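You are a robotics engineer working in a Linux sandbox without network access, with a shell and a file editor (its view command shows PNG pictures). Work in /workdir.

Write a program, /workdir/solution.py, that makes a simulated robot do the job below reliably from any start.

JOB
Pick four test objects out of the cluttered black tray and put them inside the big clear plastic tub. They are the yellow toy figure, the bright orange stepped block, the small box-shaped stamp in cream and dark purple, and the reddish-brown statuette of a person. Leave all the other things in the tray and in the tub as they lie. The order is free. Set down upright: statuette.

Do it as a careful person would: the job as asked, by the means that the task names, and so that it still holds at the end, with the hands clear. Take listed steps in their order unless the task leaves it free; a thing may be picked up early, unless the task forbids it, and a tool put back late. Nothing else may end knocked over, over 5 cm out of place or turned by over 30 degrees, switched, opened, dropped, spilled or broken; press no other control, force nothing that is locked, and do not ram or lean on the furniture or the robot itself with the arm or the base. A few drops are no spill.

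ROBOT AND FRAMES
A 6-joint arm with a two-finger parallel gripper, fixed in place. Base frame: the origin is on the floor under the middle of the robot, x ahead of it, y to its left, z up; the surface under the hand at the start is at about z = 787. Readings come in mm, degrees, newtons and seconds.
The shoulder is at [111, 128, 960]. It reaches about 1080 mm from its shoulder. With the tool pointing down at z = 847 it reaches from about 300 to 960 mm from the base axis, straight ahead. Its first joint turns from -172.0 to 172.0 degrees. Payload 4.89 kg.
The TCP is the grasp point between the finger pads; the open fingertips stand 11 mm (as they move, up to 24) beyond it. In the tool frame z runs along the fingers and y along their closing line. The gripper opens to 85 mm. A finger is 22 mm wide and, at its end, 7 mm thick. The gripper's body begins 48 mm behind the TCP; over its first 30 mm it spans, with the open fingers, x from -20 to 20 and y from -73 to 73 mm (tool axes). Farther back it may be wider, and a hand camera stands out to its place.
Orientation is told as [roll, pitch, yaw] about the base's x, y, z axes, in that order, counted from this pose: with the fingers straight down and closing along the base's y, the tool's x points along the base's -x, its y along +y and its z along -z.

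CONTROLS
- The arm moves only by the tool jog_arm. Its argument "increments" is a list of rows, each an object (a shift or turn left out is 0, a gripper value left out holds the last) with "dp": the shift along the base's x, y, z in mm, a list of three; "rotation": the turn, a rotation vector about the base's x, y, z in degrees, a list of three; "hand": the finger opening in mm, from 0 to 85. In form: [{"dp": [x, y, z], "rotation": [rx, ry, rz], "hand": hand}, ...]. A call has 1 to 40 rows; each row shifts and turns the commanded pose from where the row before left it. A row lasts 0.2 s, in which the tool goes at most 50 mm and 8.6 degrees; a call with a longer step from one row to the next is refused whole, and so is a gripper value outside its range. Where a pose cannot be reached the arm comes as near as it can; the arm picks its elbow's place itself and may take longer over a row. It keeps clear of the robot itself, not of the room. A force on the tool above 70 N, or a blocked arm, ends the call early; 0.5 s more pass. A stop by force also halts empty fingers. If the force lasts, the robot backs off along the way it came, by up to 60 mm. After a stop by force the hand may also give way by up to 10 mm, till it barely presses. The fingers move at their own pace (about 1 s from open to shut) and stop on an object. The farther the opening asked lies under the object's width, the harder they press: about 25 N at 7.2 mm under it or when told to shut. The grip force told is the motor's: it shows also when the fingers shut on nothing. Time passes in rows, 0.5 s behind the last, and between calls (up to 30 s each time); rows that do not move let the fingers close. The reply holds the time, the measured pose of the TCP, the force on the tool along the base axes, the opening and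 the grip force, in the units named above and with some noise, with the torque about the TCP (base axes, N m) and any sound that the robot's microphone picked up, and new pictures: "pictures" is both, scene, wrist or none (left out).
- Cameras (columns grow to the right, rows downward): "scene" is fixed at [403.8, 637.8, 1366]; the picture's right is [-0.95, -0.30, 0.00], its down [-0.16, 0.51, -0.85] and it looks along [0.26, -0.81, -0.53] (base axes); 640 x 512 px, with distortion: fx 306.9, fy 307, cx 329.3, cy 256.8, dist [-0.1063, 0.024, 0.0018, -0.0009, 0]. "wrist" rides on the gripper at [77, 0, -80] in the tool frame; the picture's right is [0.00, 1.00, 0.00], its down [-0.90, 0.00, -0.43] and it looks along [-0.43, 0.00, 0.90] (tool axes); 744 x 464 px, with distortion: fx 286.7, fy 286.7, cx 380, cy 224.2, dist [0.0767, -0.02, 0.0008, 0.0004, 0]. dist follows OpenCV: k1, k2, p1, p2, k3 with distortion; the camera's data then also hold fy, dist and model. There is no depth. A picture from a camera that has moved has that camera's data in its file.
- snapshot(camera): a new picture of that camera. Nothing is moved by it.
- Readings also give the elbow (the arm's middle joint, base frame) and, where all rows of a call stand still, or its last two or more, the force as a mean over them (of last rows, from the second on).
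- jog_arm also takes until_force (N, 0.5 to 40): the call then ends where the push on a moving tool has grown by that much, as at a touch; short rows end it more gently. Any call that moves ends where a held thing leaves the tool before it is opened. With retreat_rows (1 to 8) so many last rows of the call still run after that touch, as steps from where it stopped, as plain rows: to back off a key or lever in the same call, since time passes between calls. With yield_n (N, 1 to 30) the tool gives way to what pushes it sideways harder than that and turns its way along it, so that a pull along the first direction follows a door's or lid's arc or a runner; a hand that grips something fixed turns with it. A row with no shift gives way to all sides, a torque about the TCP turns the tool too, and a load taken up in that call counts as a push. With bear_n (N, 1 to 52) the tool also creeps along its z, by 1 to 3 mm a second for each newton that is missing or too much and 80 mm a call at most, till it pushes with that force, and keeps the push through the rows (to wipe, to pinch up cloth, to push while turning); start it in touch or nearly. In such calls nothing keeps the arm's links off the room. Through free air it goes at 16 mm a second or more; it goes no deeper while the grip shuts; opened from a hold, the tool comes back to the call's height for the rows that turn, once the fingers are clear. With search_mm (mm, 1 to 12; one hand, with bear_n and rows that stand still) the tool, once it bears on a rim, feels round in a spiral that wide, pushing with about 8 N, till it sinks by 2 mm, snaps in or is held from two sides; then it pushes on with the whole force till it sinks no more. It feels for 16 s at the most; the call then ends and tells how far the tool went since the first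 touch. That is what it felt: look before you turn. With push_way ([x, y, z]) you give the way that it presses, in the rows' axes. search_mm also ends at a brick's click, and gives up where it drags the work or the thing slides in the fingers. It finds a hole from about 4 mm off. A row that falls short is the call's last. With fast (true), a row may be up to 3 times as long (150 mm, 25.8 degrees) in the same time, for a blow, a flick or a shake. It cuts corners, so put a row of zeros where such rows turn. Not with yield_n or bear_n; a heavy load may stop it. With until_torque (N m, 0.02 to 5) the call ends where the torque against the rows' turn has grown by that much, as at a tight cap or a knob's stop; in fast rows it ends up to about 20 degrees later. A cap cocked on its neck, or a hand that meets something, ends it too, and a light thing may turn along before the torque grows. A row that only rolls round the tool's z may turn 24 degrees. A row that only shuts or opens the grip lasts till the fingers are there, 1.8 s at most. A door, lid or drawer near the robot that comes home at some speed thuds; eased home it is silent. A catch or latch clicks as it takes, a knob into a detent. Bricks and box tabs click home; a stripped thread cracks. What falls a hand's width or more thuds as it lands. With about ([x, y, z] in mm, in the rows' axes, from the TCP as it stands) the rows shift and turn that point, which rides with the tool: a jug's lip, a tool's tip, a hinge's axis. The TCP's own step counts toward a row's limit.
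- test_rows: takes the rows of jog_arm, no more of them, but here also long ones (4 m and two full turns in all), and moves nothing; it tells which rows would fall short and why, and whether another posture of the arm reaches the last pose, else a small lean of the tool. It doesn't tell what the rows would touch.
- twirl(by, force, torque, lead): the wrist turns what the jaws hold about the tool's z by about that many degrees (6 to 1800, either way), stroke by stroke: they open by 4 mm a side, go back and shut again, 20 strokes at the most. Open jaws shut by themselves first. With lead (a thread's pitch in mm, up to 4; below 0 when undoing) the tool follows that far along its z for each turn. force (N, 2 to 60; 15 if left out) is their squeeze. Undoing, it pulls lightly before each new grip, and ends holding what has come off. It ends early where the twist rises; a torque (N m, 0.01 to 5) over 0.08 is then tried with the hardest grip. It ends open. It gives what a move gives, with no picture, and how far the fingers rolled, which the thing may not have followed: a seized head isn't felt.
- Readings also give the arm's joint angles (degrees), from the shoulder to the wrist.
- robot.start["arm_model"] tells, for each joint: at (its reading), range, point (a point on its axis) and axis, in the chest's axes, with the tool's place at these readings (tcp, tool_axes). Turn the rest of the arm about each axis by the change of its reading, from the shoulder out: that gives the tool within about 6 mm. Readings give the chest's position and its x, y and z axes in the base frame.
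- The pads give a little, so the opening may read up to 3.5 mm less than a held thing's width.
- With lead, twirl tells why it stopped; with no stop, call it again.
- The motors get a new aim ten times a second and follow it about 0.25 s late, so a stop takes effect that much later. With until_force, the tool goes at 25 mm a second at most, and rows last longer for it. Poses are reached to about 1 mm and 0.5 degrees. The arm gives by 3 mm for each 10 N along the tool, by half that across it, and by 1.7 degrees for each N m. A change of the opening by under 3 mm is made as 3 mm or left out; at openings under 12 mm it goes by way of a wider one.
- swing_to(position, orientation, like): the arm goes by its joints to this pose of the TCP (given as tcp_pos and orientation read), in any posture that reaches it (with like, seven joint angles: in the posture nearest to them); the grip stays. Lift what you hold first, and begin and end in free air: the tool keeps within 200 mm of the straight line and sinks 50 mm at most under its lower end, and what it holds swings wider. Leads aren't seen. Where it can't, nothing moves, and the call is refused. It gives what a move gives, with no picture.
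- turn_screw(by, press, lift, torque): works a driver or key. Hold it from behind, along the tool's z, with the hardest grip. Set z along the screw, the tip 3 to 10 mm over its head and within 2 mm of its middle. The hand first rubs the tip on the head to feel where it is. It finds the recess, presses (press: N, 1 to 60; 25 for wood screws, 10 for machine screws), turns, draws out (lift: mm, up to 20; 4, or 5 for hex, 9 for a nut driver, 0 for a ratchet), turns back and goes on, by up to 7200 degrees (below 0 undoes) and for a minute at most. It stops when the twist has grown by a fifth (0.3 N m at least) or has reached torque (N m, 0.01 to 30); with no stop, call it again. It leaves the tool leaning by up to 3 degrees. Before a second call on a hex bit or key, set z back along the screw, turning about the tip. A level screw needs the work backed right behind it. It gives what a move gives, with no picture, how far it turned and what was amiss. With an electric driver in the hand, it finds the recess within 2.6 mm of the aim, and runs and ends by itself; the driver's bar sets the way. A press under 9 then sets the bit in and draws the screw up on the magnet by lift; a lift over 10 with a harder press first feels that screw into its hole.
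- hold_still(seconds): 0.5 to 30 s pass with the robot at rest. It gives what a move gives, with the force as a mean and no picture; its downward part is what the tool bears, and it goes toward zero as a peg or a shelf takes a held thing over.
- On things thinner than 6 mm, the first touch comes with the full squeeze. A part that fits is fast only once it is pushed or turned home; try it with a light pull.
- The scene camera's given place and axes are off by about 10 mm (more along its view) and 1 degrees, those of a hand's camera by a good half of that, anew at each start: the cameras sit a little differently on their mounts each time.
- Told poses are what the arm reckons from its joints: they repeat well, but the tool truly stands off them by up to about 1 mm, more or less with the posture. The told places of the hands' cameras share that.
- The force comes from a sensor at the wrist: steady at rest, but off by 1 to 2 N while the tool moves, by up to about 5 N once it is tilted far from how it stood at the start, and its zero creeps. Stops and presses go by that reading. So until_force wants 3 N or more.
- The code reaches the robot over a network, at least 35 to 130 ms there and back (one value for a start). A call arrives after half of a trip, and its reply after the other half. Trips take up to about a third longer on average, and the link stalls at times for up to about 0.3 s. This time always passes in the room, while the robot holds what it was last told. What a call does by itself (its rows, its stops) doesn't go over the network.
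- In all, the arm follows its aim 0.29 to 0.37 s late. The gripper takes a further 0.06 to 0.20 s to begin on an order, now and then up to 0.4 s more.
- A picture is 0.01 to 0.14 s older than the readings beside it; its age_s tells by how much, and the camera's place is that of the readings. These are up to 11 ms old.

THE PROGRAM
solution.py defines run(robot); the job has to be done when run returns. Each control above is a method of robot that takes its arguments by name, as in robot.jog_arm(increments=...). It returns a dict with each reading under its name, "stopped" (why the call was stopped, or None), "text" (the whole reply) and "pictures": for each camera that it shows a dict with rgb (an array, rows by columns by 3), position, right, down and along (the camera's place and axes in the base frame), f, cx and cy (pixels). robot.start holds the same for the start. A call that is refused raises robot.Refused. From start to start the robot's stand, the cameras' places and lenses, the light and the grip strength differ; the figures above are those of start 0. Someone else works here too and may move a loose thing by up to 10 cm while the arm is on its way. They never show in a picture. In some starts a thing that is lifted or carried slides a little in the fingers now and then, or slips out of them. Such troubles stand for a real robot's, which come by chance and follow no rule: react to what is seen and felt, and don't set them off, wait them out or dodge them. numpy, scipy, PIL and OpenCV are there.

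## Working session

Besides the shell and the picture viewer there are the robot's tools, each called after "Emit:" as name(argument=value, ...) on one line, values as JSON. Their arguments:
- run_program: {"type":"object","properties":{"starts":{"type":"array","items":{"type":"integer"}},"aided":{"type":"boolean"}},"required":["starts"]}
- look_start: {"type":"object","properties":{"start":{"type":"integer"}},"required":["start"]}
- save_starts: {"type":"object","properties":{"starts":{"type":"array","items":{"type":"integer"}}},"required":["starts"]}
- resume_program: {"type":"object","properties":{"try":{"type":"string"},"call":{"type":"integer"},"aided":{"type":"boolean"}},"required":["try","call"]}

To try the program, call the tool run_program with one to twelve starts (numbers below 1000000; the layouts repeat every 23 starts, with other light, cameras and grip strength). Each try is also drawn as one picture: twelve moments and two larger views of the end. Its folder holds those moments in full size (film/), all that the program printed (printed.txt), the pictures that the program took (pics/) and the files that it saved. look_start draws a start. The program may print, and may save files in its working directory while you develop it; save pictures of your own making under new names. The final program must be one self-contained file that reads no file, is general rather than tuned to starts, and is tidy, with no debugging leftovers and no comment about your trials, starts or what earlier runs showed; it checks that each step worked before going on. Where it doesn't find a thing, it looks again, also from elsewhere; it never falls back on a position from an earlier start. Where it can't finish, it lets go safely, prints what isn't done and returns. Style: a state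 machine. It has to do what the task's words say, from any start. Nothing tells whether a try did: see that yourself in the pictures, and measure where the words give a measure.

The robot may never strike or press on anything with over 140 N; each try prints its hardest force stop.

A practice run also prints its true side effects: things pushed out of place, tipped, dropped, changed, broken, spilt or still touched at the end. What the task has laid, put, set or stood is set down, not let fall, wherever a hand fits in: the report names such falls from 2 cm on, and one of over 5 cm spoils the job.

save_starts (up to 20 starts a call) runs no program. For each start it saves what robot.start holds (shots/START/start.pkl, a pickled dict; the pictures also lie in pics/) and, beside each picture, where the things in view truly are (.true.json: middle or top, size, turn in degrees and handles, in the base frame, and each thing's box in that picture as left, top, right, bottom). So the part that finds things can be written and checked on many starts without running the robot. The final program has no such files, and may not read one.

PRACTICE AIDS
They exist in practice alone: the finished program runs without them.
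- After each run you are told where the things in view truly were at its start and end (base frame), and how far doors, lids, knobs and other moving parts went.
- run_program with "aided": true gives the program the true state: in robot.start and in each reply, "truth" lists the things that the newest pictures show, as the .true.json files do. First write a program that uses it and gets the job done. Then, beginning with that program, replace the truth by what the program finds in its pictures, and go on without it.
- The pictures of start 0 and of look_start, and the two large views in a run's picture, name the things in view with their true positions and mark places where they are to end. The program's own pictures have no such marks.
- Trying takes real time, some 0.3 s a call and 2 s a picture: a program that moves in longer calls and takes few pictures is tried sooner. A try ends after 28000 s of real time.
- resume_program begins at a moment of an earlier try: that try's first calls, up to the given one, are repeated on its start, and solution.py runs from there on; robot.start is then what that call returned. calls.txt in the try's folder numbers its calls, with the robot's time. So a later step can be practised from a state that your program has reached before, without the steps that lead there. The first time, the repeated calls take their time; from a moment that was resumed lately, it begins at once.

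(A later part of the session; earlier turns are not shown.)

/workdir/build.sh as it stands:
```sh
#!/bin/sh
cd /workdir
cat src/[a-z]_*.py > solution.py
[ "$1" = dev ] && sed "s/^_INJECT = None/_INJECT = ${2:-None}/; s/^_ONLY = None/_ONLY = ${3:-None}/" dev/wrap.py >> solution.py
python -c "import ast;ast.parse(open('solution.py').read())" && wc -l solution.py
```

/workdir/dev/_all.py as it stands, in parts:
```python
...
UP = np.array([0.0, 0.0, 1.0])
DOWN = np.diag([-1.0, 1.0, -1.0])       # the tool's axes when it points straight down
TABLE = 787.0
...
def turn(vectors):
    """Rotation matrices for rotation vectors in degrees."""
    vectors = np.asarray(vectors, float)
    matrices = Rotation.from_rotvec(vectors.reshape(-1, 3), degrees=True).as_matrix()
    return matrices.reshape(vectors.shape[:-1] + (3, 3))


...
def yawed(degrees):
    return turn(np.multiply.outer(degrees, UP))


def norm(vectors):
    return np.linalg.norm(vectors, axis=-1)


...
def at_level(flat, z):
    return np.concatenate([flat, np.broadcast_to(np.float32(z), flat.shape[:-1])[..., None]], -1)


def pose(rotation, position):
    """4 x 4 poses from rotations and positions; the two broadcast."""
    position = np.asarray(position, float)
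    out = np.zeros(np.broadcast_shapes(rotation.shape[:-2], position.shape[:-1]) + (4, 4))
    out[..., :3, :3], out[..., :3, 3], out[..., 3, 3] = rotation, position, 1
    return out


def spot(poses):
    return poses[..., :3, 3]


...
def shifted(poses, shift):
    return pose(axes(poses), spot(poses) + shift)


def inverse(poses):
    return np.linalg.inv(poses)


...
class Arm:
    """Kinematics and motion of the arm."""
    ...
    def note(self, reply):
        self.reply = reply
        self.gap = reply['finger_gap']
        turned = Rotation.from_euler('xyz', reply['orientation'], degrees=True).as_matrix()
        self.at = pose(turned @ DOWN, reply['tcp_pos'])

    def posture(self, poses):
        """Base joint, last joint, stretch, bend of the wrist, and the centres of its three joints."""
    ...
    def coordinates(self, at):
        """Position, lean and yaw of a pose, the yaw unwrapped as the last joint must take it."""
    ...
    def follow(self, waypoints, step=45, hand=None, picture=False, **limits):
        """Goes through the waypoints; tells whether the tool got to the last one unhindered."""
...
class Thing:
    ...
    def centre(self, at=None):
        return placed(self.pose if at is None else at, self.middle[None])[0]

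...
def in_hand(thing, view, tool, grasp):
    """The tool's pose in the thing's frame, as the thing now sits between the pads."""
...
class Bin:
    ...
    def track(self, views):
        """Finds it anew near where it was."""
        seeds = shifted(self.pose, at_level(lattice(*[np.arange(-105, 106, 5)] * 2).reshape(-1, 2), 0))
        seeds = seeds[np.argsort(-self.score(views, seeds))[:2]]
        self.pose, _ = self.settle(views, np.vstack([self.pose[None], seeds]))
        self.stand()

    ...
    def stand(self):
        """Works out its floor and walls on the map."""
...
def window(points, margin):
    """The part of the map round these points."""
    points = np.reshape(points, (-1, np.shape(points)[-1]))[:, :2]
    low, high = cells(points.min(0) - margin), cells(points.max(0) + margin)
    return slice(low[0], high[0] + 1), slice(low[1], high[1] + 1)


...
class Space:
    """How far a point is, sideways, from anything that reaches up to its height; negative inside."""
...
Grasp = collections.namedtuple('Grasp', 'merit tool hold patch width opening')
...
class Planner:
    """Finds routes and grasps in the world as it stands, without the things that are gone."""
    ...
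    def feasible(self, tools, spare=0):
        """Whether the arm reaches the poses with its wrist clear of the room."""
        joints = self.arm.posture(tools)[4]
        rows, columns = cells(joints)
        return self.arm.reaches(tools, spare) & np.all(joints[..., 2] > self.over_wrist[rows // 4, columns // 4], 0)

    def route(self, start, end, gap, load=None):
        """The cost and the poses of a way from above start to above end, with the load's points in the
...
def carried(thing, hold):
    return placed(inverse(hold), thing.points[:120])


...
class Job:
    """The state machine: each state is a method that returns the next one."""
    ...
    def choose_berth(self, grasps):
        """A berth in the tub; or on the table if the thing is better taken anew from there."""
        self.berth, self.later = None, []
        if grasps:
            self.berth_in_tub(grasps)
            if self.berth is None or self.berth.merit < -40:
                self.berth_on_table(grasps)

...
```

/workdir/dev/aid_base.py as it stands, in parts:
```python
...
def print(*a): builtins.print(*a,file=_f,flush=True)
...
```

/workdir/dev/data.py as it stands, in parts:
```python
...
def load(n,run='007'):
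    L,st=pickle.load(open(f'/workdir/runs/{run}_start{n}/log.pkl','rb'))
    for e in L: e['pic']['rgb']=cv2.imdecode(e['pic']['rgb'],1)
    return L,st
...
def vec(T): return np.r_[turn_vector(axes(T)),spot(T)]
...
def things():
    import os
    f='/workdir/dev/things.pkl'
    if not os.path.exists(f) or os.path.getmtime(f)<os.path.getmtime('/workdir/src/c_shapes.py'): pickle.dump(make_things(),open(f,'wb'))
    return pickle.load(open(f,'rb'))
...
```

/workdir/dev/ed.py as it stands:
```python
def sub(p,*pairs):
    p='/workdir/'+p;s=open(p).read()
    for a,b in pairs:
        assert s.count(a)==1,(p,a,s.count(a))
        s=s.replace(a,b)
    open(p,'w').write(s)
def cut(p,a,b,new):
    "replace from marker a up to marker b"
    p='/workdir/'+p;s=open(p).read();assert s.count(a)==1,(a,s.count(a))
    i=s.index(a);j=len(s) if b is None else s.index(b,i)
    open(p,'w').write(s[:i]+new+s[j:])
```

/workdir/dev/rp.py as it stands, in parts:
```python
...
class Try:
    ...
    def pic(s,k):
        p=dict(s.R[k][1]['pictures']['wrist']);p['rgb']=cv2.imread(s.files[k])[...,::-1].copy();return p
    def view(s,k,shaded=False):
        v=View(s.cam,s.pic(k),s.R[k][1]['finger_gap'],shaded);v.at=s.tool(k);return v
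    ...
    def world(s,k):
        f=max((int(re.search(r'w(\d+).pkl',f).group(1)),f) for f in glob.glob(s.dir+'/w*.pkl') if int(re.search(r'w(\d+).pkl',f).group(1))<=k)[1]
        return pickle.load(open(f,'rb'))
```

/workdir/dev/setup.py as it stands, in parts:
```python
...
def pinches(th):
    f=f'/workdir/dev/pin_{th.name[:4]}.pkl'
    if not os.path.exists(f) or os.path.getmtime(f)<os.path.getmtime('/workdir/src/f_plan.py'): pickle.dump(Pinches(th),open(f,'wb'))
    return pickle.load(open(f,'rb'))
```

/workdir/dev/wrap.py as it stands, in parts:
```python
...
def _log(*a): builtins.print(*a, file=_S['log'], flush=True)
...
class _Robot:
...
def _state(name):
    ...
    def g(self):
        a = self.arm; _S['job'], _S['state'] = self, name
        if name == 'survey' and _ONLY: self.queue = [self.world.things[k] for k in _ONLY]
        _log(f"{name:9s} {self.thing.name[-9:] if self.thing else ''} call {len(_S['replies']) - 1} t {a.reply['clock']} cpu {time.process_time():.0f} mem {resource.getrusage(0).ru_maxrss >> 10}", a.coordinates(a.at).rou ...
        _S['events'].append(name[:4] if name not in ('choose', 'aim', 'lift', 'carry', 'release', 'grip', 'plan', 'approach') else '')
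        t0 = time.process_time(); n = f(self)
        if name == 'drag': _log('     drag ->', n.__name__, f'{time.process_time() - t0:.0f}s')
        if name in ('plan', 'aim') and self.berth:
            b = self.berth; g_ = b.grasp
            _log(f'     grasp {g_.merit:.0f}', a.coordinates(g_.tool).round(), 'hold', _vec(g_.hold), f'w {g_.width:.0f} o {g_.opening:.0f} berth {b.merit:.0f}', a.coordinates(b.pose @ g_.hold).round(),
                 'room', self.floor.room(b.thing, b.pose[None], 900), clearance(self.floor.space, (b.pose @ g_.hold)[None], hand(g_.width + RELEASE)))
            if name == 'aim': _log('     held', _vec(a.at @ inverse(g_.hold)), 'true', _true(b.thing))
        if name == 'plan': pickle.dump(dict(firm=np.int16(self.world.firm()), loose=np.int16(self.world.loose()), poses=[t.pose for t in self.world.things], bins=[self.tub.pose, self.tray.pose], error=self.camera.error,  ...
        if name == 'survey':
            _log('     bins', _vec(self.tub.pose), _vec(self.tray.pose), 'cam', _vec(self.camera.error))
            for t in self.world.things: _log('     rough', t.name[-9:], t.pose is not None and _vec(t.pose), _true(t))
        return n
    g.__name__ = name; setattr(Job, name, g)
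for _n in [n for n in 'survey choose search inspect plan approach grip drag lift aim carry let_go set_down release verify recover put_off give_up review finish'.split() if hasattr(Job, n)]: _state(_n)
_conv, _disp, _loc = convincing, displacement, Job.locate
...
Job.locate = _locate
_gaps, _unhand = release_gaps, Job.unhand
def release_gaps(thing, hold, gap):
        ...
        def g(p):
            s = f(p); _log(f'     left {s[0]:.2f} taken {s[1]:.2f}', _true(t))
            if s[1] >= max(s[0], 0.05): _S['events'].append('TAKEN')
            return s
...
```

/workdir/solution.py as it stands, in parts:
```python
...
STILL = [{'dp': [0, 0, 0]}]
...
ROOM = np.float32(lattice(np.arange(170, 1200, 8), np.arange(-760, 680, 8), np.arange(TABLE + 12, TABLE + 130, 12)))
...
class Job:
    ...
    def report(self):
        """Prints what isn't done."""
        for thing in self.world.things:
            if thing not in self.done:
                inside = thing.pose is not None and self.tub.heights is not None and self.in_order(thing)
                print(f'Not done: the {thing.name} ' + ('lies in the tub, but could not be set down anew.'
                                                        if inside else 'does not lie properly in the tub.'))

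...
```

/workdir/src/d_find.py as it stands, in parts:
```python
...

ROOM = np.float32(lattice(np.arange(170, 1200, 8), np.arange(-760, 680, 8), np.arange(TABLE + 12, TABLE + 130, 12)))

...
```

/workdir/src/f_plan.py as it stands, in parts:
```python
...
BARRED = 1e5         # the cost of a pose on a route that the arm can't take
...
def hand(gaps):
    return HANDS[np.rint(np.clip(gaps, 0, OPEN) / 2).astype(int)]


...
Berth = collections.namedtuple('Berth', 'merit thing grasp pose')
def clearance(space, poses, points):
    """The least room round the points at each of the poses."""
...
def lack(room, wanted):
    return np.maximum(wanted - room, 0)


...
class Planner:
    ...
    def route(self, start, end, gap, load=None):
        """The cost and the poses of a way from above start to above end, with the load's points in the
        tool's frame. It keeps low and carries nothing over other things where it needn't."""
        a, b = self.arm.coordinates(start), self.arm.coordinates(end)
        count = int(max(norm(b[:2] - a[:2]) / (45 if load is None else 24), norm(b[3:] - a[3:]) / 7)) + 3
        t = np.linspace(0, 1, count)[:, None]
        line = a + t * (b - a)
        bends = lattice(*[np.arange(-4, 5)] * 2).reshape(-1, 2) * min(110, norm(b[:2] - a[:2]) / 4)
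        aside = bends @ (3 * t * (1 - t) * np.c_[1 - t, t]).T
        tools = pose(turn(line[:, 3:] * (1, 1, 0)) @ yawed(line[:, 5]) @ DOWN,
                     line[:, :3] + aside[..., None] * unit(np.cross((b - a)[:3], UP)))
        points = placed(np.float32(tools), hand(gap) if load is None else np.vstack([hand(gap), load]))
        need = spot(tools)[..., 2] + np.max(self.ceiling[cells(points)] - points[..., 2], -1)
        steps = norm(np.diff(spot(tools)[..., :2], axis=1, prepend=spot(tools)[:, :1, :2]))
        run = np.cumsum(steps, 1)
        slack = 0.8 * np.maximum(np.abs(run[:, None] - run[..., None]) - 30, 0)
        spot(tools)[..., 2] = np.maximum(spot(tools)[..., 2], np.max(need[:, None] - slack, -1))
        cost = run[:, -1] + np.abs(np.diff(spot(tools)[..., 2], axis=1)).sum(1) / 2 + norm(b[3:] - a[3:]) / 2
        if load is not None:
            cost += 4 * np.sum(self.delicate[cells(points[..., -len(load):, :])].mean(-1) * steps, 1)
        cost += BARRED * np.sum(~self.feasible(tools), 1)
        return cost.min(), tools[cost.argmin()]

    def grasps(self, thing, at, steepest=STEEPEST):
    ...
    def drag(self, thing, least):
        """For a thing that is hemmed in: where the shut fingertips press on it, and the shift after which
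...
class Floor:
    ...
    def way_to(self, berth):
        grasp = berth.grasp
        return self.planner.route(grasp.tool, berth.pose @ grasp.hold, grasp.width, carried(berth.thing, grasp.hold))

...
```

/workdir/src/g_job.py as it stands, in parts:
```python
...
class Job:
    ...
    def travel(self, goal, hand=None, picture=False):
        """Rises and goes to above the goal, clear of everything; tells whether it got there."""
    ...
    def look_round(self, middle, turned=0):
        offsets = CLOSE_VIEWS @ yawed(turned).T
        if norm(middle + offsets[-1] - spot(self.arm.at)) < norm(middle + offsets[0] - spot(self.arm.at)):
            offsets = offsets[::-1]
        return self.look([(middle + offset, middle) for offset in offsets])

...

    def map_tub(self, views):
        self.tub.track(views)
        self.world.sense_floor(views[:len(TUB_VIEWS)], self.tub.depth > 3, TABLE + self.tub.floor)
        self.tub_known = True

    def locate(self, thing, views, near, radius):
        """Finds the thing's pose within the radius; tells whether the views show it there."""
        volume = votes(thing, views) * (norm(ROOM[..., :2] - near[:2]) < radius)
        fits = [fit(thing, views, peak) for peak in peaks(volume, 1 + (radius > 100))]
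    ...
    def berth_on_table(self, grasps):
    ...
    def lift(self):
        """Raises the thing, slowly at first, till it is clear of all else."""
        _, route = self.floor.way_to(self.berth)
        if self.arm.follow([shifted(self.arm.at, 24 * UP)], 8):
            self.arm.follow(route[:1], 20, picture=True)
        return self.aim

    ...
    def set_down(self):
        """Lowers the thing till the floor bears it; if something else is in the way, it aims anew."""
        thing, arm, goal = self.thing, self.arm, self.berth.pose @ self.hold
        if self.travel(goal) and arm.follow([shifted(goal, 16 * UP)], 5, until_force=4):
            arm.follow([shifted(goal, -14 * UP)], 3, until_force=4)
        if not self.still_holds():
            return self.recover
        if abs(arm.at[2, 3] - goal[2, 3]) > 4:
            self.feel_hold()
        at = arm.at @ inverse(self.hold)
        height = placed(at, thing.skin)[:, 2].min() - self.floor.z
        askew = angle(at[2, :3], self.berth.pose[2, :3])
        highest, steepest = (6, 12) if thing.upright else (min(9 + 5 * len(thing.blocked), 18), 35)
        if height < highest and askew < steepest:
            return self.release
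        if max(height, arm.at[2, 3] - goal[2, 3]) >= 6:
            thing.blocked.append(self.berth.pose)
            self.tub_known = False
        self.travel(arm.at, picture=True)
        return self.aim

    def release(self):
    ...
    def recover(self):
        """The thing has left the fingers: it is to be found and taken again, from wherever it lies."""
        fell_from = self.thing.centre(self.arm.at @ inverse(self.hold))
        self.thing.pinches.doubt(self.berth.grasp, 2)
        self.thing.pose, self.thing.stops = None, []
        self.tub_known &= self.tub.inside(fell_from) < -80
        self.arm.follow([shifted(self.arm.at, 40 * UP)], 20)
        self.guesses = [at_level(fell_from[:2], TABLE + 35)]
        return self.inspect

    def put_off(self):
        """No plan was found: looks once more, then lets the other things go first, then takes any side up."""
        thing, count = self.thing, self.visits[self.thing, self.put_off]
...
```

```bash
cd /workdir/dev && cat > wl.py <<'E'
"a Job rebuilt from a logged try"
from rp import *
import types
_P={}
def rebuild(name,call,i):
    T=Try(name); w=T.world(call)
    st=dict(T.R[0][1]); st['pictures']={'wrist':T.pic(0)}
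    job=Job.__new__(Job)
    if 'job' not in _P: _P['job']=Job(types.SimpleNamespace(start=st))
    job=_P['job']; job.arm=Arm(types.SimpleNamespace(start=st)); job.camera=T.cam; world=job.world
    for b,p in zip((world.tub,world.tray),w['bins']): b.pose=p; b.stand()
    for t,p in zip(world.things,w['poses']): t.pose=p; t.blocked=[]
    inside=world.tub.depth>3
    world.clutter=np.float32(w['loose']*~inside); world.contents=np.float32(w['loose']*inside)
    job.thing=world.things[i]; job.queue=[job.thing]; job.arm.note(T.R[call][1]); job.table_known=job.tub_known=True
    return T,job
E
cat > tg5.py <<'E'
from wl import *
T,job=rebuild('026_start64',244,3); th=job.thing; job.holding=True
hold=pose(turn([121,-119,16]),[5,-5,20]); g=Grasp(32,job.arm.at,hold,np.array([6.,0,5]),30,50)
job.hold=in_hand(th,T.view(244,True),job.arm.at,g); print(vec(job.hold),vec(job.arm.at@inverse(job.hold))); g=g._replace(hold=job.hold)
P=Planner(job.arm,job.world,[th]); print('start feasible',[P.feasible(shifted(job.arm.at,h*UP)[None])[0] for h in (0,20,40,60,80)],job.arm.posture(job.arm.at)[:4],sum(job.arm.links))
job.choose_berth([g]); print(job.berth and (job.berth.merit,job.floor.z,vec(job.berth.pose)))
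c,r=P.route(job.arm.at,pose(DOWN,[490,-400,850]),30,carried(th,job.hold)); print(c,P.feasible(r),spot(r)[:6].round())
E
python tg5.py; grep -c "" /dev/null; for f in ../runs/0{15,16,18,19,20,24,26}_*/printed.txt; do grep -o "set_ set_[a-z_ ]\{0,12\}" $f | sed "s|^|$(basename $(dirname $f)) |"; done
```

```text
[ 124.45 -121.36   10.39    5.08   -7.27   25.91] [  -5.43   -1.13   10.1   863.35 -455.36  920.86]
start feasible [np.False_, np.False_, np.False_, np.False_, np.False_] (np.float64(-35.51269118832336), np.float64(-137.95944340828368), np.float64(805.5246195046739), np.float64(99.03199117570739)) 816.9315936003886
None
100518.11027286838 [False  True  True  True  True  True  True  True  True  True  True  True  True  True  True  True  True  True] [[ 869. -459.  974.]
 [ 846. -457.  974.]
 [ 824. -456.  962.]
 [ 801. -456.  953.]
 [ 778. -457.  969.]
 [ 755. -459.  988.]]
0
015_start32 set_ set_ veri revi f
016_start37 set_ set_ veri revi f
016_start39 set_ set_ insp set_ v
016_start39 set_ set_ set_ insp s
018_start46 set_ set_ veri insp s
026_start64 set_ set_ set_ set_ s
026_start64 set_ set_ let_ insp i
```

```bash
cd /workdir && python - <<'E'
import sys; sys.path.insert(0,'dev')
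from ed import *
sub('src/f_plan.py',
('''        cost += BARRED * np.sum(~self.feasible(tools), 1)
        return cost.min(), tools[cost.argmin()]
''','''        cost += np.sum(4000 * ~self.feasible(tools) + BARRED * ~self.feasible(tools, -10), 1)
        return cost.min(), tools[cost.argmin()]

    def sidestep(self, tool, gap, load):
        """The level shift that takes the hand and its load out from under a rim before they rise."""
        shifts = np.multiply.outer([0, 10, 20, 30, 40], yawed(np.arange(0, 360, 30))[:, 0]).reshape(-1, 3)
        space = Space(self.firm, window(spot(tool), 250))
        room = clearance(space, shifted(tool, shifts + 24 * UP), np.vstack([hand(gap), load]))
        return shifts[np.argmin(lack(room, 14) + 0.3 * norm(shifts))]
'''))
sub('src/d_find.py',('np.arange(TABLE + 12, TABLE + 130, 12)','np.arange(TABLE + 12, TABLE + 190, 12)'))
sub('src/g_job.py',
('''        _, route = self.floor.way_to(self.berth)
        if self.arm.follow([shifted(self.arm.at, 24 * UP)], 8):
            self.arm.follow(route[:1], 20, picture=True)
''','''        arm, aside = self.arm, np.zeros(3)
        if max(self.tub.inside(self.thing.centre()), self.tray.inside(self.thing.centre())) < -10:
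            aside = self.floor.planner.sidestep(arm.at, arm.gap, carried(self.thing, self.hold))
        _, route = self.floor.way_to(self.berth)
        if arm.follow([shifted(arm.at, aside + 24 * UP)], 8):
            arm.follow(shifted(route[:1], aside), 20, picture=True)
'''),
('''        if max(height, arm.at[2, 3] - goal[2, 3]) >= 6:
            thing.blocked.append(self.berth.pose)
            self.tub_known = False
        self.travel(arm.at, picture=True)
        return self.aim
''','''        hindered = max(height, arm.at[2, 3] - goal[2, 3]) >= 6
        again = hindered and not self.tub_known and self.tub.inside(spot(at)) > -25
        if hindered:
            thing.blocked.append(self.berth.pose)
            self.tub_known = False
        self.travel(arm.at, picture=True)
        return self.put_aside if again else self.aim

    def put_aside(self):
        """The tub isn't as it was mapped: the thing is to wait on the table while the tub is looked at anew."""
        berth, self.berth = self.berth, None
        self.berth_on_table([berth.grasp._replace(tool=self.arm.at)])
        self.berth = self.berth or berth
        return self.aim
'''),
('''        self.guesses = [at_level(fell_from[:2], TABLE + 35)]
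        return self.inspect
''','''        self.guesses = [at_level(fell_from[:2], TABLE + 35)]
        if self.locate(self.thing, self.look_round(self.guesses[0] + 90 * UP), fell_from, 300):
            self.guesses.insert(0, self.thing.centre())
        return self.inspect
'''),
('''        """The thing has left the fingers: it is to be found and taken again, from wherever it lies."""''',
'''        """The thing has left the fingers: looks for it from high up, as it may have come to rest on a rim."""'''))
sub('dev/wrap.py',('set_down release','set_down put_aside release'),("name[:4] if name not in","name[:5 if name[:3] == 'put' else 4] if name not in"),
('_gaps, _unhand =','''_side = Planner.sidestep
def _sidestep(self, *a):
    s = _side(self, *a); _log('     sidestep', s); return s
Planner.sidestep = _sidestep
_gaps, _unhand ='''))
E
cd dev; cat > tg6.py <<'E'
from wl import *
import time
for name,call,i in [('026_start70',49,0),('016_start35',75,0),('018_start45',48,0),('019_start56',90,2),('020_start57',151,3),('026_start64',265,3)]:
    T,job=rebuild(name,call,i); th=job.thing; t0=time.process_time()
    d=Planner(job.arm,job.world,[th]).drag(th,-np.inf)
    print(name,th.name[-9:],th.centre().round(),d and (job.arm.coordinates(d[0]).round(),d[1].round()),f'{time.process_time()-t0:.0f}s',flush=True)
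for name,call,i in [('026_start64',174,3),('018_start48',305,3),('026_start64',195,3)]:
    T,job=rebuild(name,call,i); th=job.thing
    print(name,job.arm.coordinates(job.arm.at).round(),job.arm.gap,Planner(job.arm,job.world,[th]).sidestep(job.arm.at,job.arm.gap,carried(th,inverse(th.pose)@job.arm.at)))
exec(open('tg5.py').read())
E
python tg6.py
```

```text
026_start70 ped block [ 580. -170.  816.] (array([ 552., -178.,  885.,   35.,  -35.,  -60.]), array([-85., -31.,   0.])) 80s
016_start35 ped block [ 690. -148.  838.] (array([ 700., -136.,  917.,    0.,    0., -180.]), array([-18.,  30.,   0.])) 66s
018_start45 ped block [ 652. -196.  820.] None 0s
019_start56 ple stamp [ 742. -518.  820.] (array([ 742., -517.,  874.,    0.,    0.,  -90.]), array([ 6., 34.,  0.])) 32s
020_start57 statuette [ 659. -174.  815.] (array([ 667., -185.,  866.,    0.,    0., -180.]), array([-10., -59.,   0.])) 12s
026_start64 statuette [ 926. -442.  815.] (array([ 904., -444.,  875.,  -13.,  -13.,   90.]), array([-10.,  17.,   0.])) 9s
026_start64 [ 538. -380.  812.  -15.  -50. -197.] 54.2 [-20.  -0.   0.]
018_start48 [ 537. -307.  814.  -24.  -29.  -39.] 54.5 [-25.98 -15.     0.  ]
026_start64 [ 488. -401.  851.   -2.   15.    8.] 30.8 [0. 0. 0.]
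[ 124.45 -121.36   10.39    5.08   -7.27   25.91] [  -5.43   -1.13   10.1   863.35 -455.36  920.86]
start feasible [np.False_, np.False_, np.False_, np.False_, np.False_] (np.float64(-35.51269118832336), np.float64(-137.95944340828368), np.float64(805.5246195046739), np.float64(99.03199117570739)) 816.9315936003886
None
104518.11027286838 [False  True  True  True  True  True  True  True  True  True  True  True  True  True  True  True  True  True] [[ 869. -459.  974.]
 [ 846. -457.  974.]
 [ 824. -456.  962.]
 [ 801. -456.  953.]
 [ 778. -457.  969.]
 [ 755. -459.  988.]]
```

```bash
cd /workdir && sed -i 's/~self.feasible(tools, -10)/~self.feasible(tools, -15)/' src/f_plan.py && cd dev && python tg5.py && cd .. && ./build.sh && cat >> solution.py <<'E'


import pickle
def run(robot):
    np.set_printoptions(precision=0, suppress=True)
    class Rb:
        start = dict(robot.start, **robot.jog_arm(increments=STILL * 2, pictures='wrist'))
        def jog_arm(s, **k): return robot.jog_arm(**k)
    job = Job(Rb()); world = job.world
    w = pickle.load(open('/workdir/runs/026_start68/w109.pkl', 'rb'))
    job.camera.error, job.camera.balance = w['error'], w['balance']
    for b, p in zip((world.tub, world.tray), w['bins']): b.pose = p; b.stand()
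    for t, p in zip(world.things, w['poses']): t.pose = p; job.backdrop[t] = np.zeros(ROOM.shape[:3])
    inside = world.tub.depth > 3
    world.clutter = np.float32(w['loose'] * ~inside); world.contents = np.float32(w['loose'] * inside)
    job.thing = th = world.things[3]; job.queue, job.done = [th], world.things[:3]
    job.hold = pose(turn([-120, -119, -15]), [5, 7, 22]); job.berth = Berth(0, th, Grasp(0, None, job.hold, None, 30, 50), None)
    state = job.recover
    while state:
        job.visits[job.thing, state] += 1
        print(state.__name__, end=' '); state = state()
        if state and state.__name__ in ('inspect', 'plan'): print(th.pose is not None and spot(th.pose), end=' ')
    job.report()
E
```

```text
[ 124.45 -121.36   10.39    5.08   -7.27   25.91] [  -5.43   -1.13   10.1   863.35 -455.36  920.86]
start feasible [np.False_, np.False_, np.False_, np.False_, np.False_] (np.float64(-35.51269118832336), np.float64(-137.95944340828368), np.float64(805.5246195046739), np.float64(99.03199117570739)) 816.9315936003886
(np.float64(24.18327262176917), 790.0, array([   0.  ,    0.  ,  -57.24,  665.14, -342.32,  833.5 ]))
4518.1102728683745 [False  True  True  True  True  True  True  True  True  True  True  True  True  True  True  True  True  True] [[ 869. -459.  974.]
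 [ 846. -457.  974.]
 [ 824. -456.  962.]
 [ 801. -456.  953.]
 [ 778. -457.  969.]
 [ 755. -459.  988.]]
1933 solution.py
```

Emit:
resume_program(try="026_start68", call=120, aided=true)

```text
start 68: the program ran to its end; ended at 729 s after 44 calls; force stops 0; side effects: none; picture: runs/027_start68/film.png
truly, at the start (base frame, mm): toy figure middle [718.0, 135.0, 824.0], turned -93.0 degrees; printed step block middle [697.0, 55.0, 840.0], turned -94.0 degrees; self-inking stamp middle [691.0, 4.0, 821.0], turned 89.0 degrees; printed statuette middle [883.0, 294.0, 846.0], turned -90.0 degrees
truly, at the end (base frame, mm): toy figure middle [675.0, -429.0, 811.0], turned 131.0 degrees; printed step block middle [660.0, -286.0, 828.0], turned -136.0 degrees; self-inking stamp middle [811.0, -425.0, 808.0], turned -44.0 degrees; printed statuette middle [661.0, -184.0, 834.0], turned -168.0 degrees; round tape measure middle [768.0, 91.0, 815.0], turned -90.0 degrees; pipe connector middle [817.0, -20.0, 828.0], turned -90.0 degrees; wall hook pack middle [820.0, 49.0, 821.0], turned -119.0 degrees; picking tray middle [850.0, 141.0, 831.0], turned -90.0 degrees; dish brush middle [831.0, 202.0, 841.0], turned -71.0 degrees; magnet pack middle [803.0, 204.0, 809.0], turned -70.0 degrees
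truly, parts that move: stamp grip slides from 0 (shut) to 11 (open) mm: -0 at the start, -0 to -0 on the way, -0 at the end
recover [ 623. -139.  966.] inspect [ 623. -140.  966.] plan approach grip lift aim carry aim set_down release verify choose review finish
```

```bash
cd /workdir && python - <<'E'
import sys; sys.path.insert(0,'dev')
from ed import *
sub('src/g_job.py',
('''    def map_tub(self, views):
        self.tub.track(views)
''','''    def map_tub(self, views):
        """Finds the tub anew, with the things that are done riding in it, and maps what else it holds."""
        before = self.tub.pose
        self.tub.track(views)
        if norm(spot(self.tub.pose) - spot(before)) > 5:
            for thing in self.done:
                thing.pose = self.tub.pose @ inverse(before) @ thing.pose
'''))
E
./build.sh dev "(0.6,0.4,0.3,0.5)"
```

```text
2032 solution.py
```

Emit:
run_program(starts=[70,71,72,73,74,75,76], aided=true)

```text
start 70: the program ran to its end; ended at 551 s after 137 calls; force stops 0; side effects: none; picture: runs/028_start70/film.png
truly, at the start (base frame, mm): toy figure middle [718.0, 86.0, 824.0], turned -93.0 degrees; printed step block middle [697.0, 5.0, 840.0], turned -94.0 degrees; self-inking stamp middle [691.0, -46.0, 821.0], turned 89.0 degrees; printed statuette middle [883.0, 244.0, 846.0], turned -90.0 degrees; teether pack middle [783.0, -334.0, 835.0], turned -68.0 degrees; stamp grip middle [706.0, -46.0, 820.0], slid to -0.0 (shut 0.0, open 11.0)
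truly, at the end (base frame, mm): toy figure middle [897.0, -483.0, 811.0], turned -97.0 degrees; printed step block middle [666.0, -410.0, 830.0], turned 73.0 degrees; self-inking stamp middle [658.0, -484.0, 808.0], turned 159.0 degrees; printed statuette middle [759.0, -490.0, 834.0], turned 82.0 degrees; round tape measure middle [768.0, 41.0, 815.0], turned -90.0 degrees; wall hook pack middle [820.0, -1.0, 821.0], turned -119.0 degrees; pipe connector middle [817.0, -70.0, 828.0], turned -90.0 degrees; dish brush middle [831.0, 152.0, 841.0], turned -71.0 degrees; magnet pack middle [803.0, 154.0, 809.0], turned -70.0 degrees; picking tray middle [850.0, 91.0, 831.0], turned -90.0 degrees
truly, parts that move: stamp grip slides from 0 (shut) to 11 (open) mm: -0 at the start, -0 to -0 on the way, -0 at the end
surv insp set_ veri insp set_ veri insp set_ veri insp DROP reco insp set_ veri revi fini

start 71: the program ran to its end; ended at 717 s after 174 calls; force stops 0; side effects: none; picture: runs/028_start71/film.png
truly, at the start (base frame, mm): toy figure middle [718.0, 136.0, 824.0], turned -93.0 degrees; printed step block middle [697.0, 55.0, 840.0], turned -94.0 degrees; self-inking stamp middle [691.0, 4.0, 821.0], turned 89.0 degrees; printed statuette middle [883.0, 294.0, 846.0], turned -90.0 degrees; stamp grip middle [706.0, 4.0, 820.0], slid to -0.0 (shut 0.0, open 11.0); round tape measure middle [768.0, 91.0, 815.0], turned -90.0 degrees; pipe connector middle [817.0, -20.0, 828.0], turned -90.0 degrees; wall hook pack middle [820.0, 49.0, 821.0], turned -119.0 degrees
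truly, at the end (base frame, mm): toy figure middle [691.0, -434.0, 812.0], turned 134.0 degrees; printed step block middle [804.0, -433.0, 828.0], turned -158.0 degrees; self-inking stamp middle [976.0, -408.0, 808.0], turned -102.0 degrees; printed statuette middle [652.0, -333.0, 834.0], turned -3.0 degrees; round tape measure middle [768.0, 91.0, 815.0], turned -90.0 degrees; pipe connector middle [819.0, -20.0, 828.0], turned -90.0 degrees; wall hook pack middle [820.0, 49.0, 821.0], turned -119.0 degrees; picking tray middle [850.0, 141.0, 831.0], turned -90.0 degrees; dish brush middle [831.0, 202.0, 841.0], turned -71.0 degrees; magnet pack middle [803.0, 204.0, 809.0], turned -70.0 degrees
truly, parts that move: stamp grip slides from 0 (shut) to 11 (open) mm: -0 at the start, -0 to -0 on the way, -0 at the end
surv insp DROP reco insp set_ veri insp set_ veri insp insp DROP reco insp set_ veri insp set_ veri revi fini

start 72: the program ran to its end; ended at 1261 s after 280 calls; force stops 0; side effects: none; picture: runs/028_start72/film.png
truly, at the start (base frame, mm): toy figure middle [768.0, 135.0, 824.0], turned -93.0 degrees; printed step block middle [747.0, 55.0, 840.0], turned -94.0 degrees; self-inking stamp middle [741.0, 4.0, 821.0], turned 89.0 degrees; printed statuette middle [933.0, 294.0, 846.0], turned -90.0 degrees
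truly, at the end (base frame, mm): toy figure middle [716.0, -427.0, 815.0], turned 134.0 degrees; printed step block middle [817.0, -438.0, 807.0], turned 28.0 degrees; self-inking stamp middle [717.0, -189.0, 808.0], turned -57.0 degrees; printed statuette middle [693.0, -325.0, 840.0], turned -175.0 degrees; stamp grip middle [705.0, -197.0, 808.0], slid to -0.0 (shut 0.0, open 11.0); round tape measure middle [841.0, 82.0, 815.0], turned -73.0 degrees; pipe connector middle [867.0, -20.0, 828.0], turned -90.0 degrees; wall hook pack middle [871.0, 48.0, 821.0], turned -120.0 degrees
truly, parts that move: stamp grip slides from 0 (shut) to 11 (open) mm: -0 at the start, -0 to -0 on the way, -0 at the end
surv insp DROP reco insp drag insp drag insp drag insp drag insp drag insp drag insp drag set_ veri insp set_ veri insp set_ veri insp DROP reco insp insp insp DROP reco insp set_ insp set_ veri revi fini

start 73: the program ran to its end; ended at 933 s after 234 calls; force stops 0; side effects: none; picture: runs/028_start73/film.png
truly, at the start (base frame, mm): toy figure middle [718.0, 86.0, 824.0], turned -93.0 degrees; printed step block middle [697.0, 5.0, 840.0], turned -94.0 degrees; self-inking stamp middle [691.0, -46.0, 821.0], turned 89.0 degrees; printed statuette middle [883.0, 244.0, 846.0], turned -90.0 degrees; stamp grip middle [706.0, -46.0, 820.0], slid to -0.0 (shut 0.0, open 11.0); round tape measure middle [768.0, 41.0, 815.0], turned -90.0 degrees
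truly, at the end (base frame, mm): toy figure middle [862.0, -483.0, 811.0], turned -116.0 degrees; printed step block middle [698.0, -480.0, 807.0], turned 125.0 degrees; self-inking stamp middle [652.0, -383.0, 808.0], turned 90.0 degrees; printed statuette middle [654.0, -239.0, 834.0], turned -175.0 degrees; round tape measure middle [776.0, 27.0, 815.0], turned -90.0 degrees; wall hook pack middle [820.0, -1.0, 821.0], turned -119.0 degrees; pipe connector middle [817.0, -70.0, 828.0], turned -90.0 degrees; dish brush middle [831.0, 152.0, 841.0], turned -71.0 degrees; magnet pack middle [803.0, 154.0, 809.0], turned -70.0 degrees; picking tray middle [849.0, 91.0, 831.0], turned -90.0 degrees
truly, parts that move: stamp grip slides from 0 (shut) to 11 (open) mm: -0 at the start, -0 to -0 on the way, -0 at the end
surv insp DROP reco insp set_ insp set_ insp set_ veri insp DROP reco insp insp set_ insp set_ veri insp set_ veri insp set_ veri revi fini

start 74: the program ran to its end; ended at 932 s after 247 calls; force stops 0; side effects: none; picture: runs/028_start74/film.png
truly, at the start (base frame, mm): toy figure middle [718.0, 135.0, 824.0], turned -93.0 degrees; printed step block middle [697.0, 55.0, 840.0], turned -94.0 degrees; self-inking stamp middle [691.0, 4.0, 821.0], turned 89.0 degrees; printed statuette middle [883.0, 294.0, 846.0], turned -90.0 degrees
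truly, at the end (base frame, mm): toy figure middle [936.0, -436.0, 811.0], turned -113.0 degrees; printed step block middle [669.0, -442.0, 807.0], turned -170.0 degrees; self-inking stamp middle [762.0, -443.0, 808.0], turned -178.0 degrees; printed statuette middle [657.0, -354.0, 834.0], turned 5.0 degrees; round tape measure middle [768.0, 91.0, 815.0], turned -90.0 degrees; pipe connector middle [817.0, -20.0, 828.0], turned -90.0 degrees; wall hook pack middle [820.0, 49.0, 821.0], turned -119.0 degrees; picking tray middle [850.0, 141.0, 831.0], turned -90.0 degrees; dish brush middle [831.0, 202.0, 841.0], turned -71.0 degrees; magnet pack middle [803.0, 204.0, 809.0], turned -70.0 degrees
truly, parts that move: stamp grip slides from 0 (shut) to 11 (open) mm: -0 at the start, -0 to -0 on the way, -0 at the end
surv insp DROP reco insp set_ set_ veri insp DROP reco insp set_ veri insp set_ veri insp DROP reco insp set_ insp set_ insp set_ veri revi fini

start 75: the program ran to its end; ended at 1354 s after 441 calls; force stops 0; side effects: none; picture: runs/028_start75/film.png
truly, at the start (base frame, mm): toy figure middle [768.0, 135.0, 824.0], turned -93.0 degrees; printed step block middle [747.0, 55.0, 840.0], turned -94.0 degrees; self-inking stamp middle [741.0, 4.0, 821.0], turned 89.0 degrees; printed statuette middle [933.0, 294.0, 846.0], turned -90.0 degrees; stamp grip middle [756.0, 3.0, 820.0], slid to -0.0 (shut 0.0, open 11.0)
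truly, at the end (base frame, mm): toy figure middle [718.0, -430.0, 811.0], turned 136.0 degrees; printed step block middle [712.0, -305.0, 828.0], turned -143.0 degrees; self-inking stamp middle [703.0, -97.0, 817.0], turned -33.0 degrees; printed statuette middle [933.0, 294.0, 846.0], turned -90.0 degrees
truly, parts that move: stamp grip slides from 0 (shut) to 11 (open) mm: -0 at the start, -0 to -0 on the way, -0 at the end; cooling fan turns from 0 (shut) to 360 (open) degrees: 0 at the start, 0 to 0 on the way, 0 at the end; pump switch turns from -25 (shut) to 25 (open) degrees: -25 at the start, -25 to -25 on the way, -25 at the end; gauge needle turns from -122 (shut) to 122 (open) degrees: -120.3 at the start, -120.3 to -120.3 on the way, -120.3 at the end; vacuum dial turns from -60 (shut) to 60 (open) degrees: -60 at the start, -60 to -60 on the way, -60 at the end
Not done: the orange stepped block does not lie properly in the tub.
Not done: the yellow toy figure does not lie properly in the tub.
Not done: the cream and purple stamp does not lie properly in the tub.
Not done: the reddish-brown statuette does not lie properly in the tub.
surv insp set_ veri insp reco insp set_ veri insp reco insp DROP reco insp DROP reco insp insp sear insp insp insp insp sear insp insp insp insp insp insp sear insp insp insp insp sear insp insp insp insp sear insp insp insp drag insp insp drag insp drag insp drag give insp insp sear insp sear insp sear insp sear give revi insp insp sear insp sear insp sear insp sear give insp insp sear insp sear insp sear insp sear give revi fini

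start 76: the program ran to its end; ended at 664 s after 166 calls; force stops 0; side effects: none; picture: runs/028_start76/film.png
truly, at the start (base frame, mm): toy figure middle [718.0, 85.0, 824.0], turned -93.0 degrees; printed step block middle [697.0, 5.0, 840.0], turned -94.0 degrees; self-inking stamp middle [691.0, -46.0, 821.0], turned 89.0 degrees; printed statuette middle [883.0, 244.0, 846.0], turned -90.0 degrees
truly, at the end (base frame, mm): toy figure middle [679.0, -479.0, 811.0], turned 129.0 degrees; printed step block middle [790.0, -479.0, 828.0], turned -6.0 degrees; self-inking stamp middle [654.0, -376.0, 809.0], turned 70.0 degrees; printed statuette middle [657.0, -238.0, 834.0], turned -166.0 degrees; round tape measure middle [768.0, 41.0, 815.0], turned -90.0 degrees; wall hook pack middle [820.0, -1.0, 821.0], turned -119.0 degrees; pipe connector middle [817.0, -70.0, 828.0], turned -90.0 degrees; dish brush middle [831.0, 152.0, 841.0], turned -71.0 degrees; magnet pack middle [803.0, 154.0, 809.0], turned -70.0 degrees; picking tray middle [850.0, 91.0, 831.0], turned -90.0 degrees
truly, parts that move: stamp grip slides from 0 (shut) to 11 (open) mm: -0 at the start, -0 to -0 on the way, -0 at the end
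surv insp DROP reco insp set_ insp set_ veri insp set_ veri insp set_ veri insp set_ veri revi fini
```

```bash
cd /workdir; ls; ls src; wc -l src/*; ls runs | tail -20; cat dev/lg.sh
```

```text
build.sh
dev
pics
runs
shots
solution.py
src
start0
a_base.py
b_camera.py
c_shapes.py
d_find.py
e_world.py
f_plan.py
g_job.py
  229 src/a_base.py
  134 src/b_camera.py
  183 src/c_shapes.py
  300 src/d_find.py
  268 src/e_world.py
  346 src/f_plan.py
  478 src/g_job.py
 1938 total
021_start1007
022_start1002
023_start1002
024_start1002
025_start1002
026_start64
026_start65
026_start66
026_start67
026_start68
026_start69
026_start70
027_start68
028_start70
028_start71
028_start72
028_start73
028_start74
028_start75
028_start76
#!/bin/sh
# compact log: lg.sh run from_call to_call
python - "$@" <<'PY'
import sys,re
L=open(f'/workdir/runs/{sys.argv[1]}/log.txt').read().split('\n');a,b=int(sys.argv[2]),int(sys.argv[3]);on=False;fits=len(sys.argv)>4
for l in L:
    m=re.match(r'(\w+) +(.*?) ?call (\d+) t ([\d.]+) cpu \d+ mem \d+ (.*)',l)
    if m:
        on=a<=int(m.group(3))<=b
        if m.group(1) in('choose','lift','grip','carry','release','approach'): continue
        l=f'{m.group(1)} {m.group(2)[-5:]} {m.group(3)} {m.group(5)}'
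    if ' fit ' in l and not fits: continue
    if 'displacement 0.0' in l: continue
    l=re.sub(r'stopped in row \d+: the (force on the tool changed.*?|held thing left.*?) \[',lambda m:m.group(1)[:5]+' [',l)
    l=re.sub(r'(?<=\d)\.0?(?=[ \],)])','',l);l=re.sub(r'(-?\d+)\.\d(?=[ \],)])',r'\1',l);l=re.sub(r' +',' ',l).replace('[ ','[').replace(' ]',']').replace(', ',' ').replace('-0 ','0 ')
    if on: print(l)
PY
```

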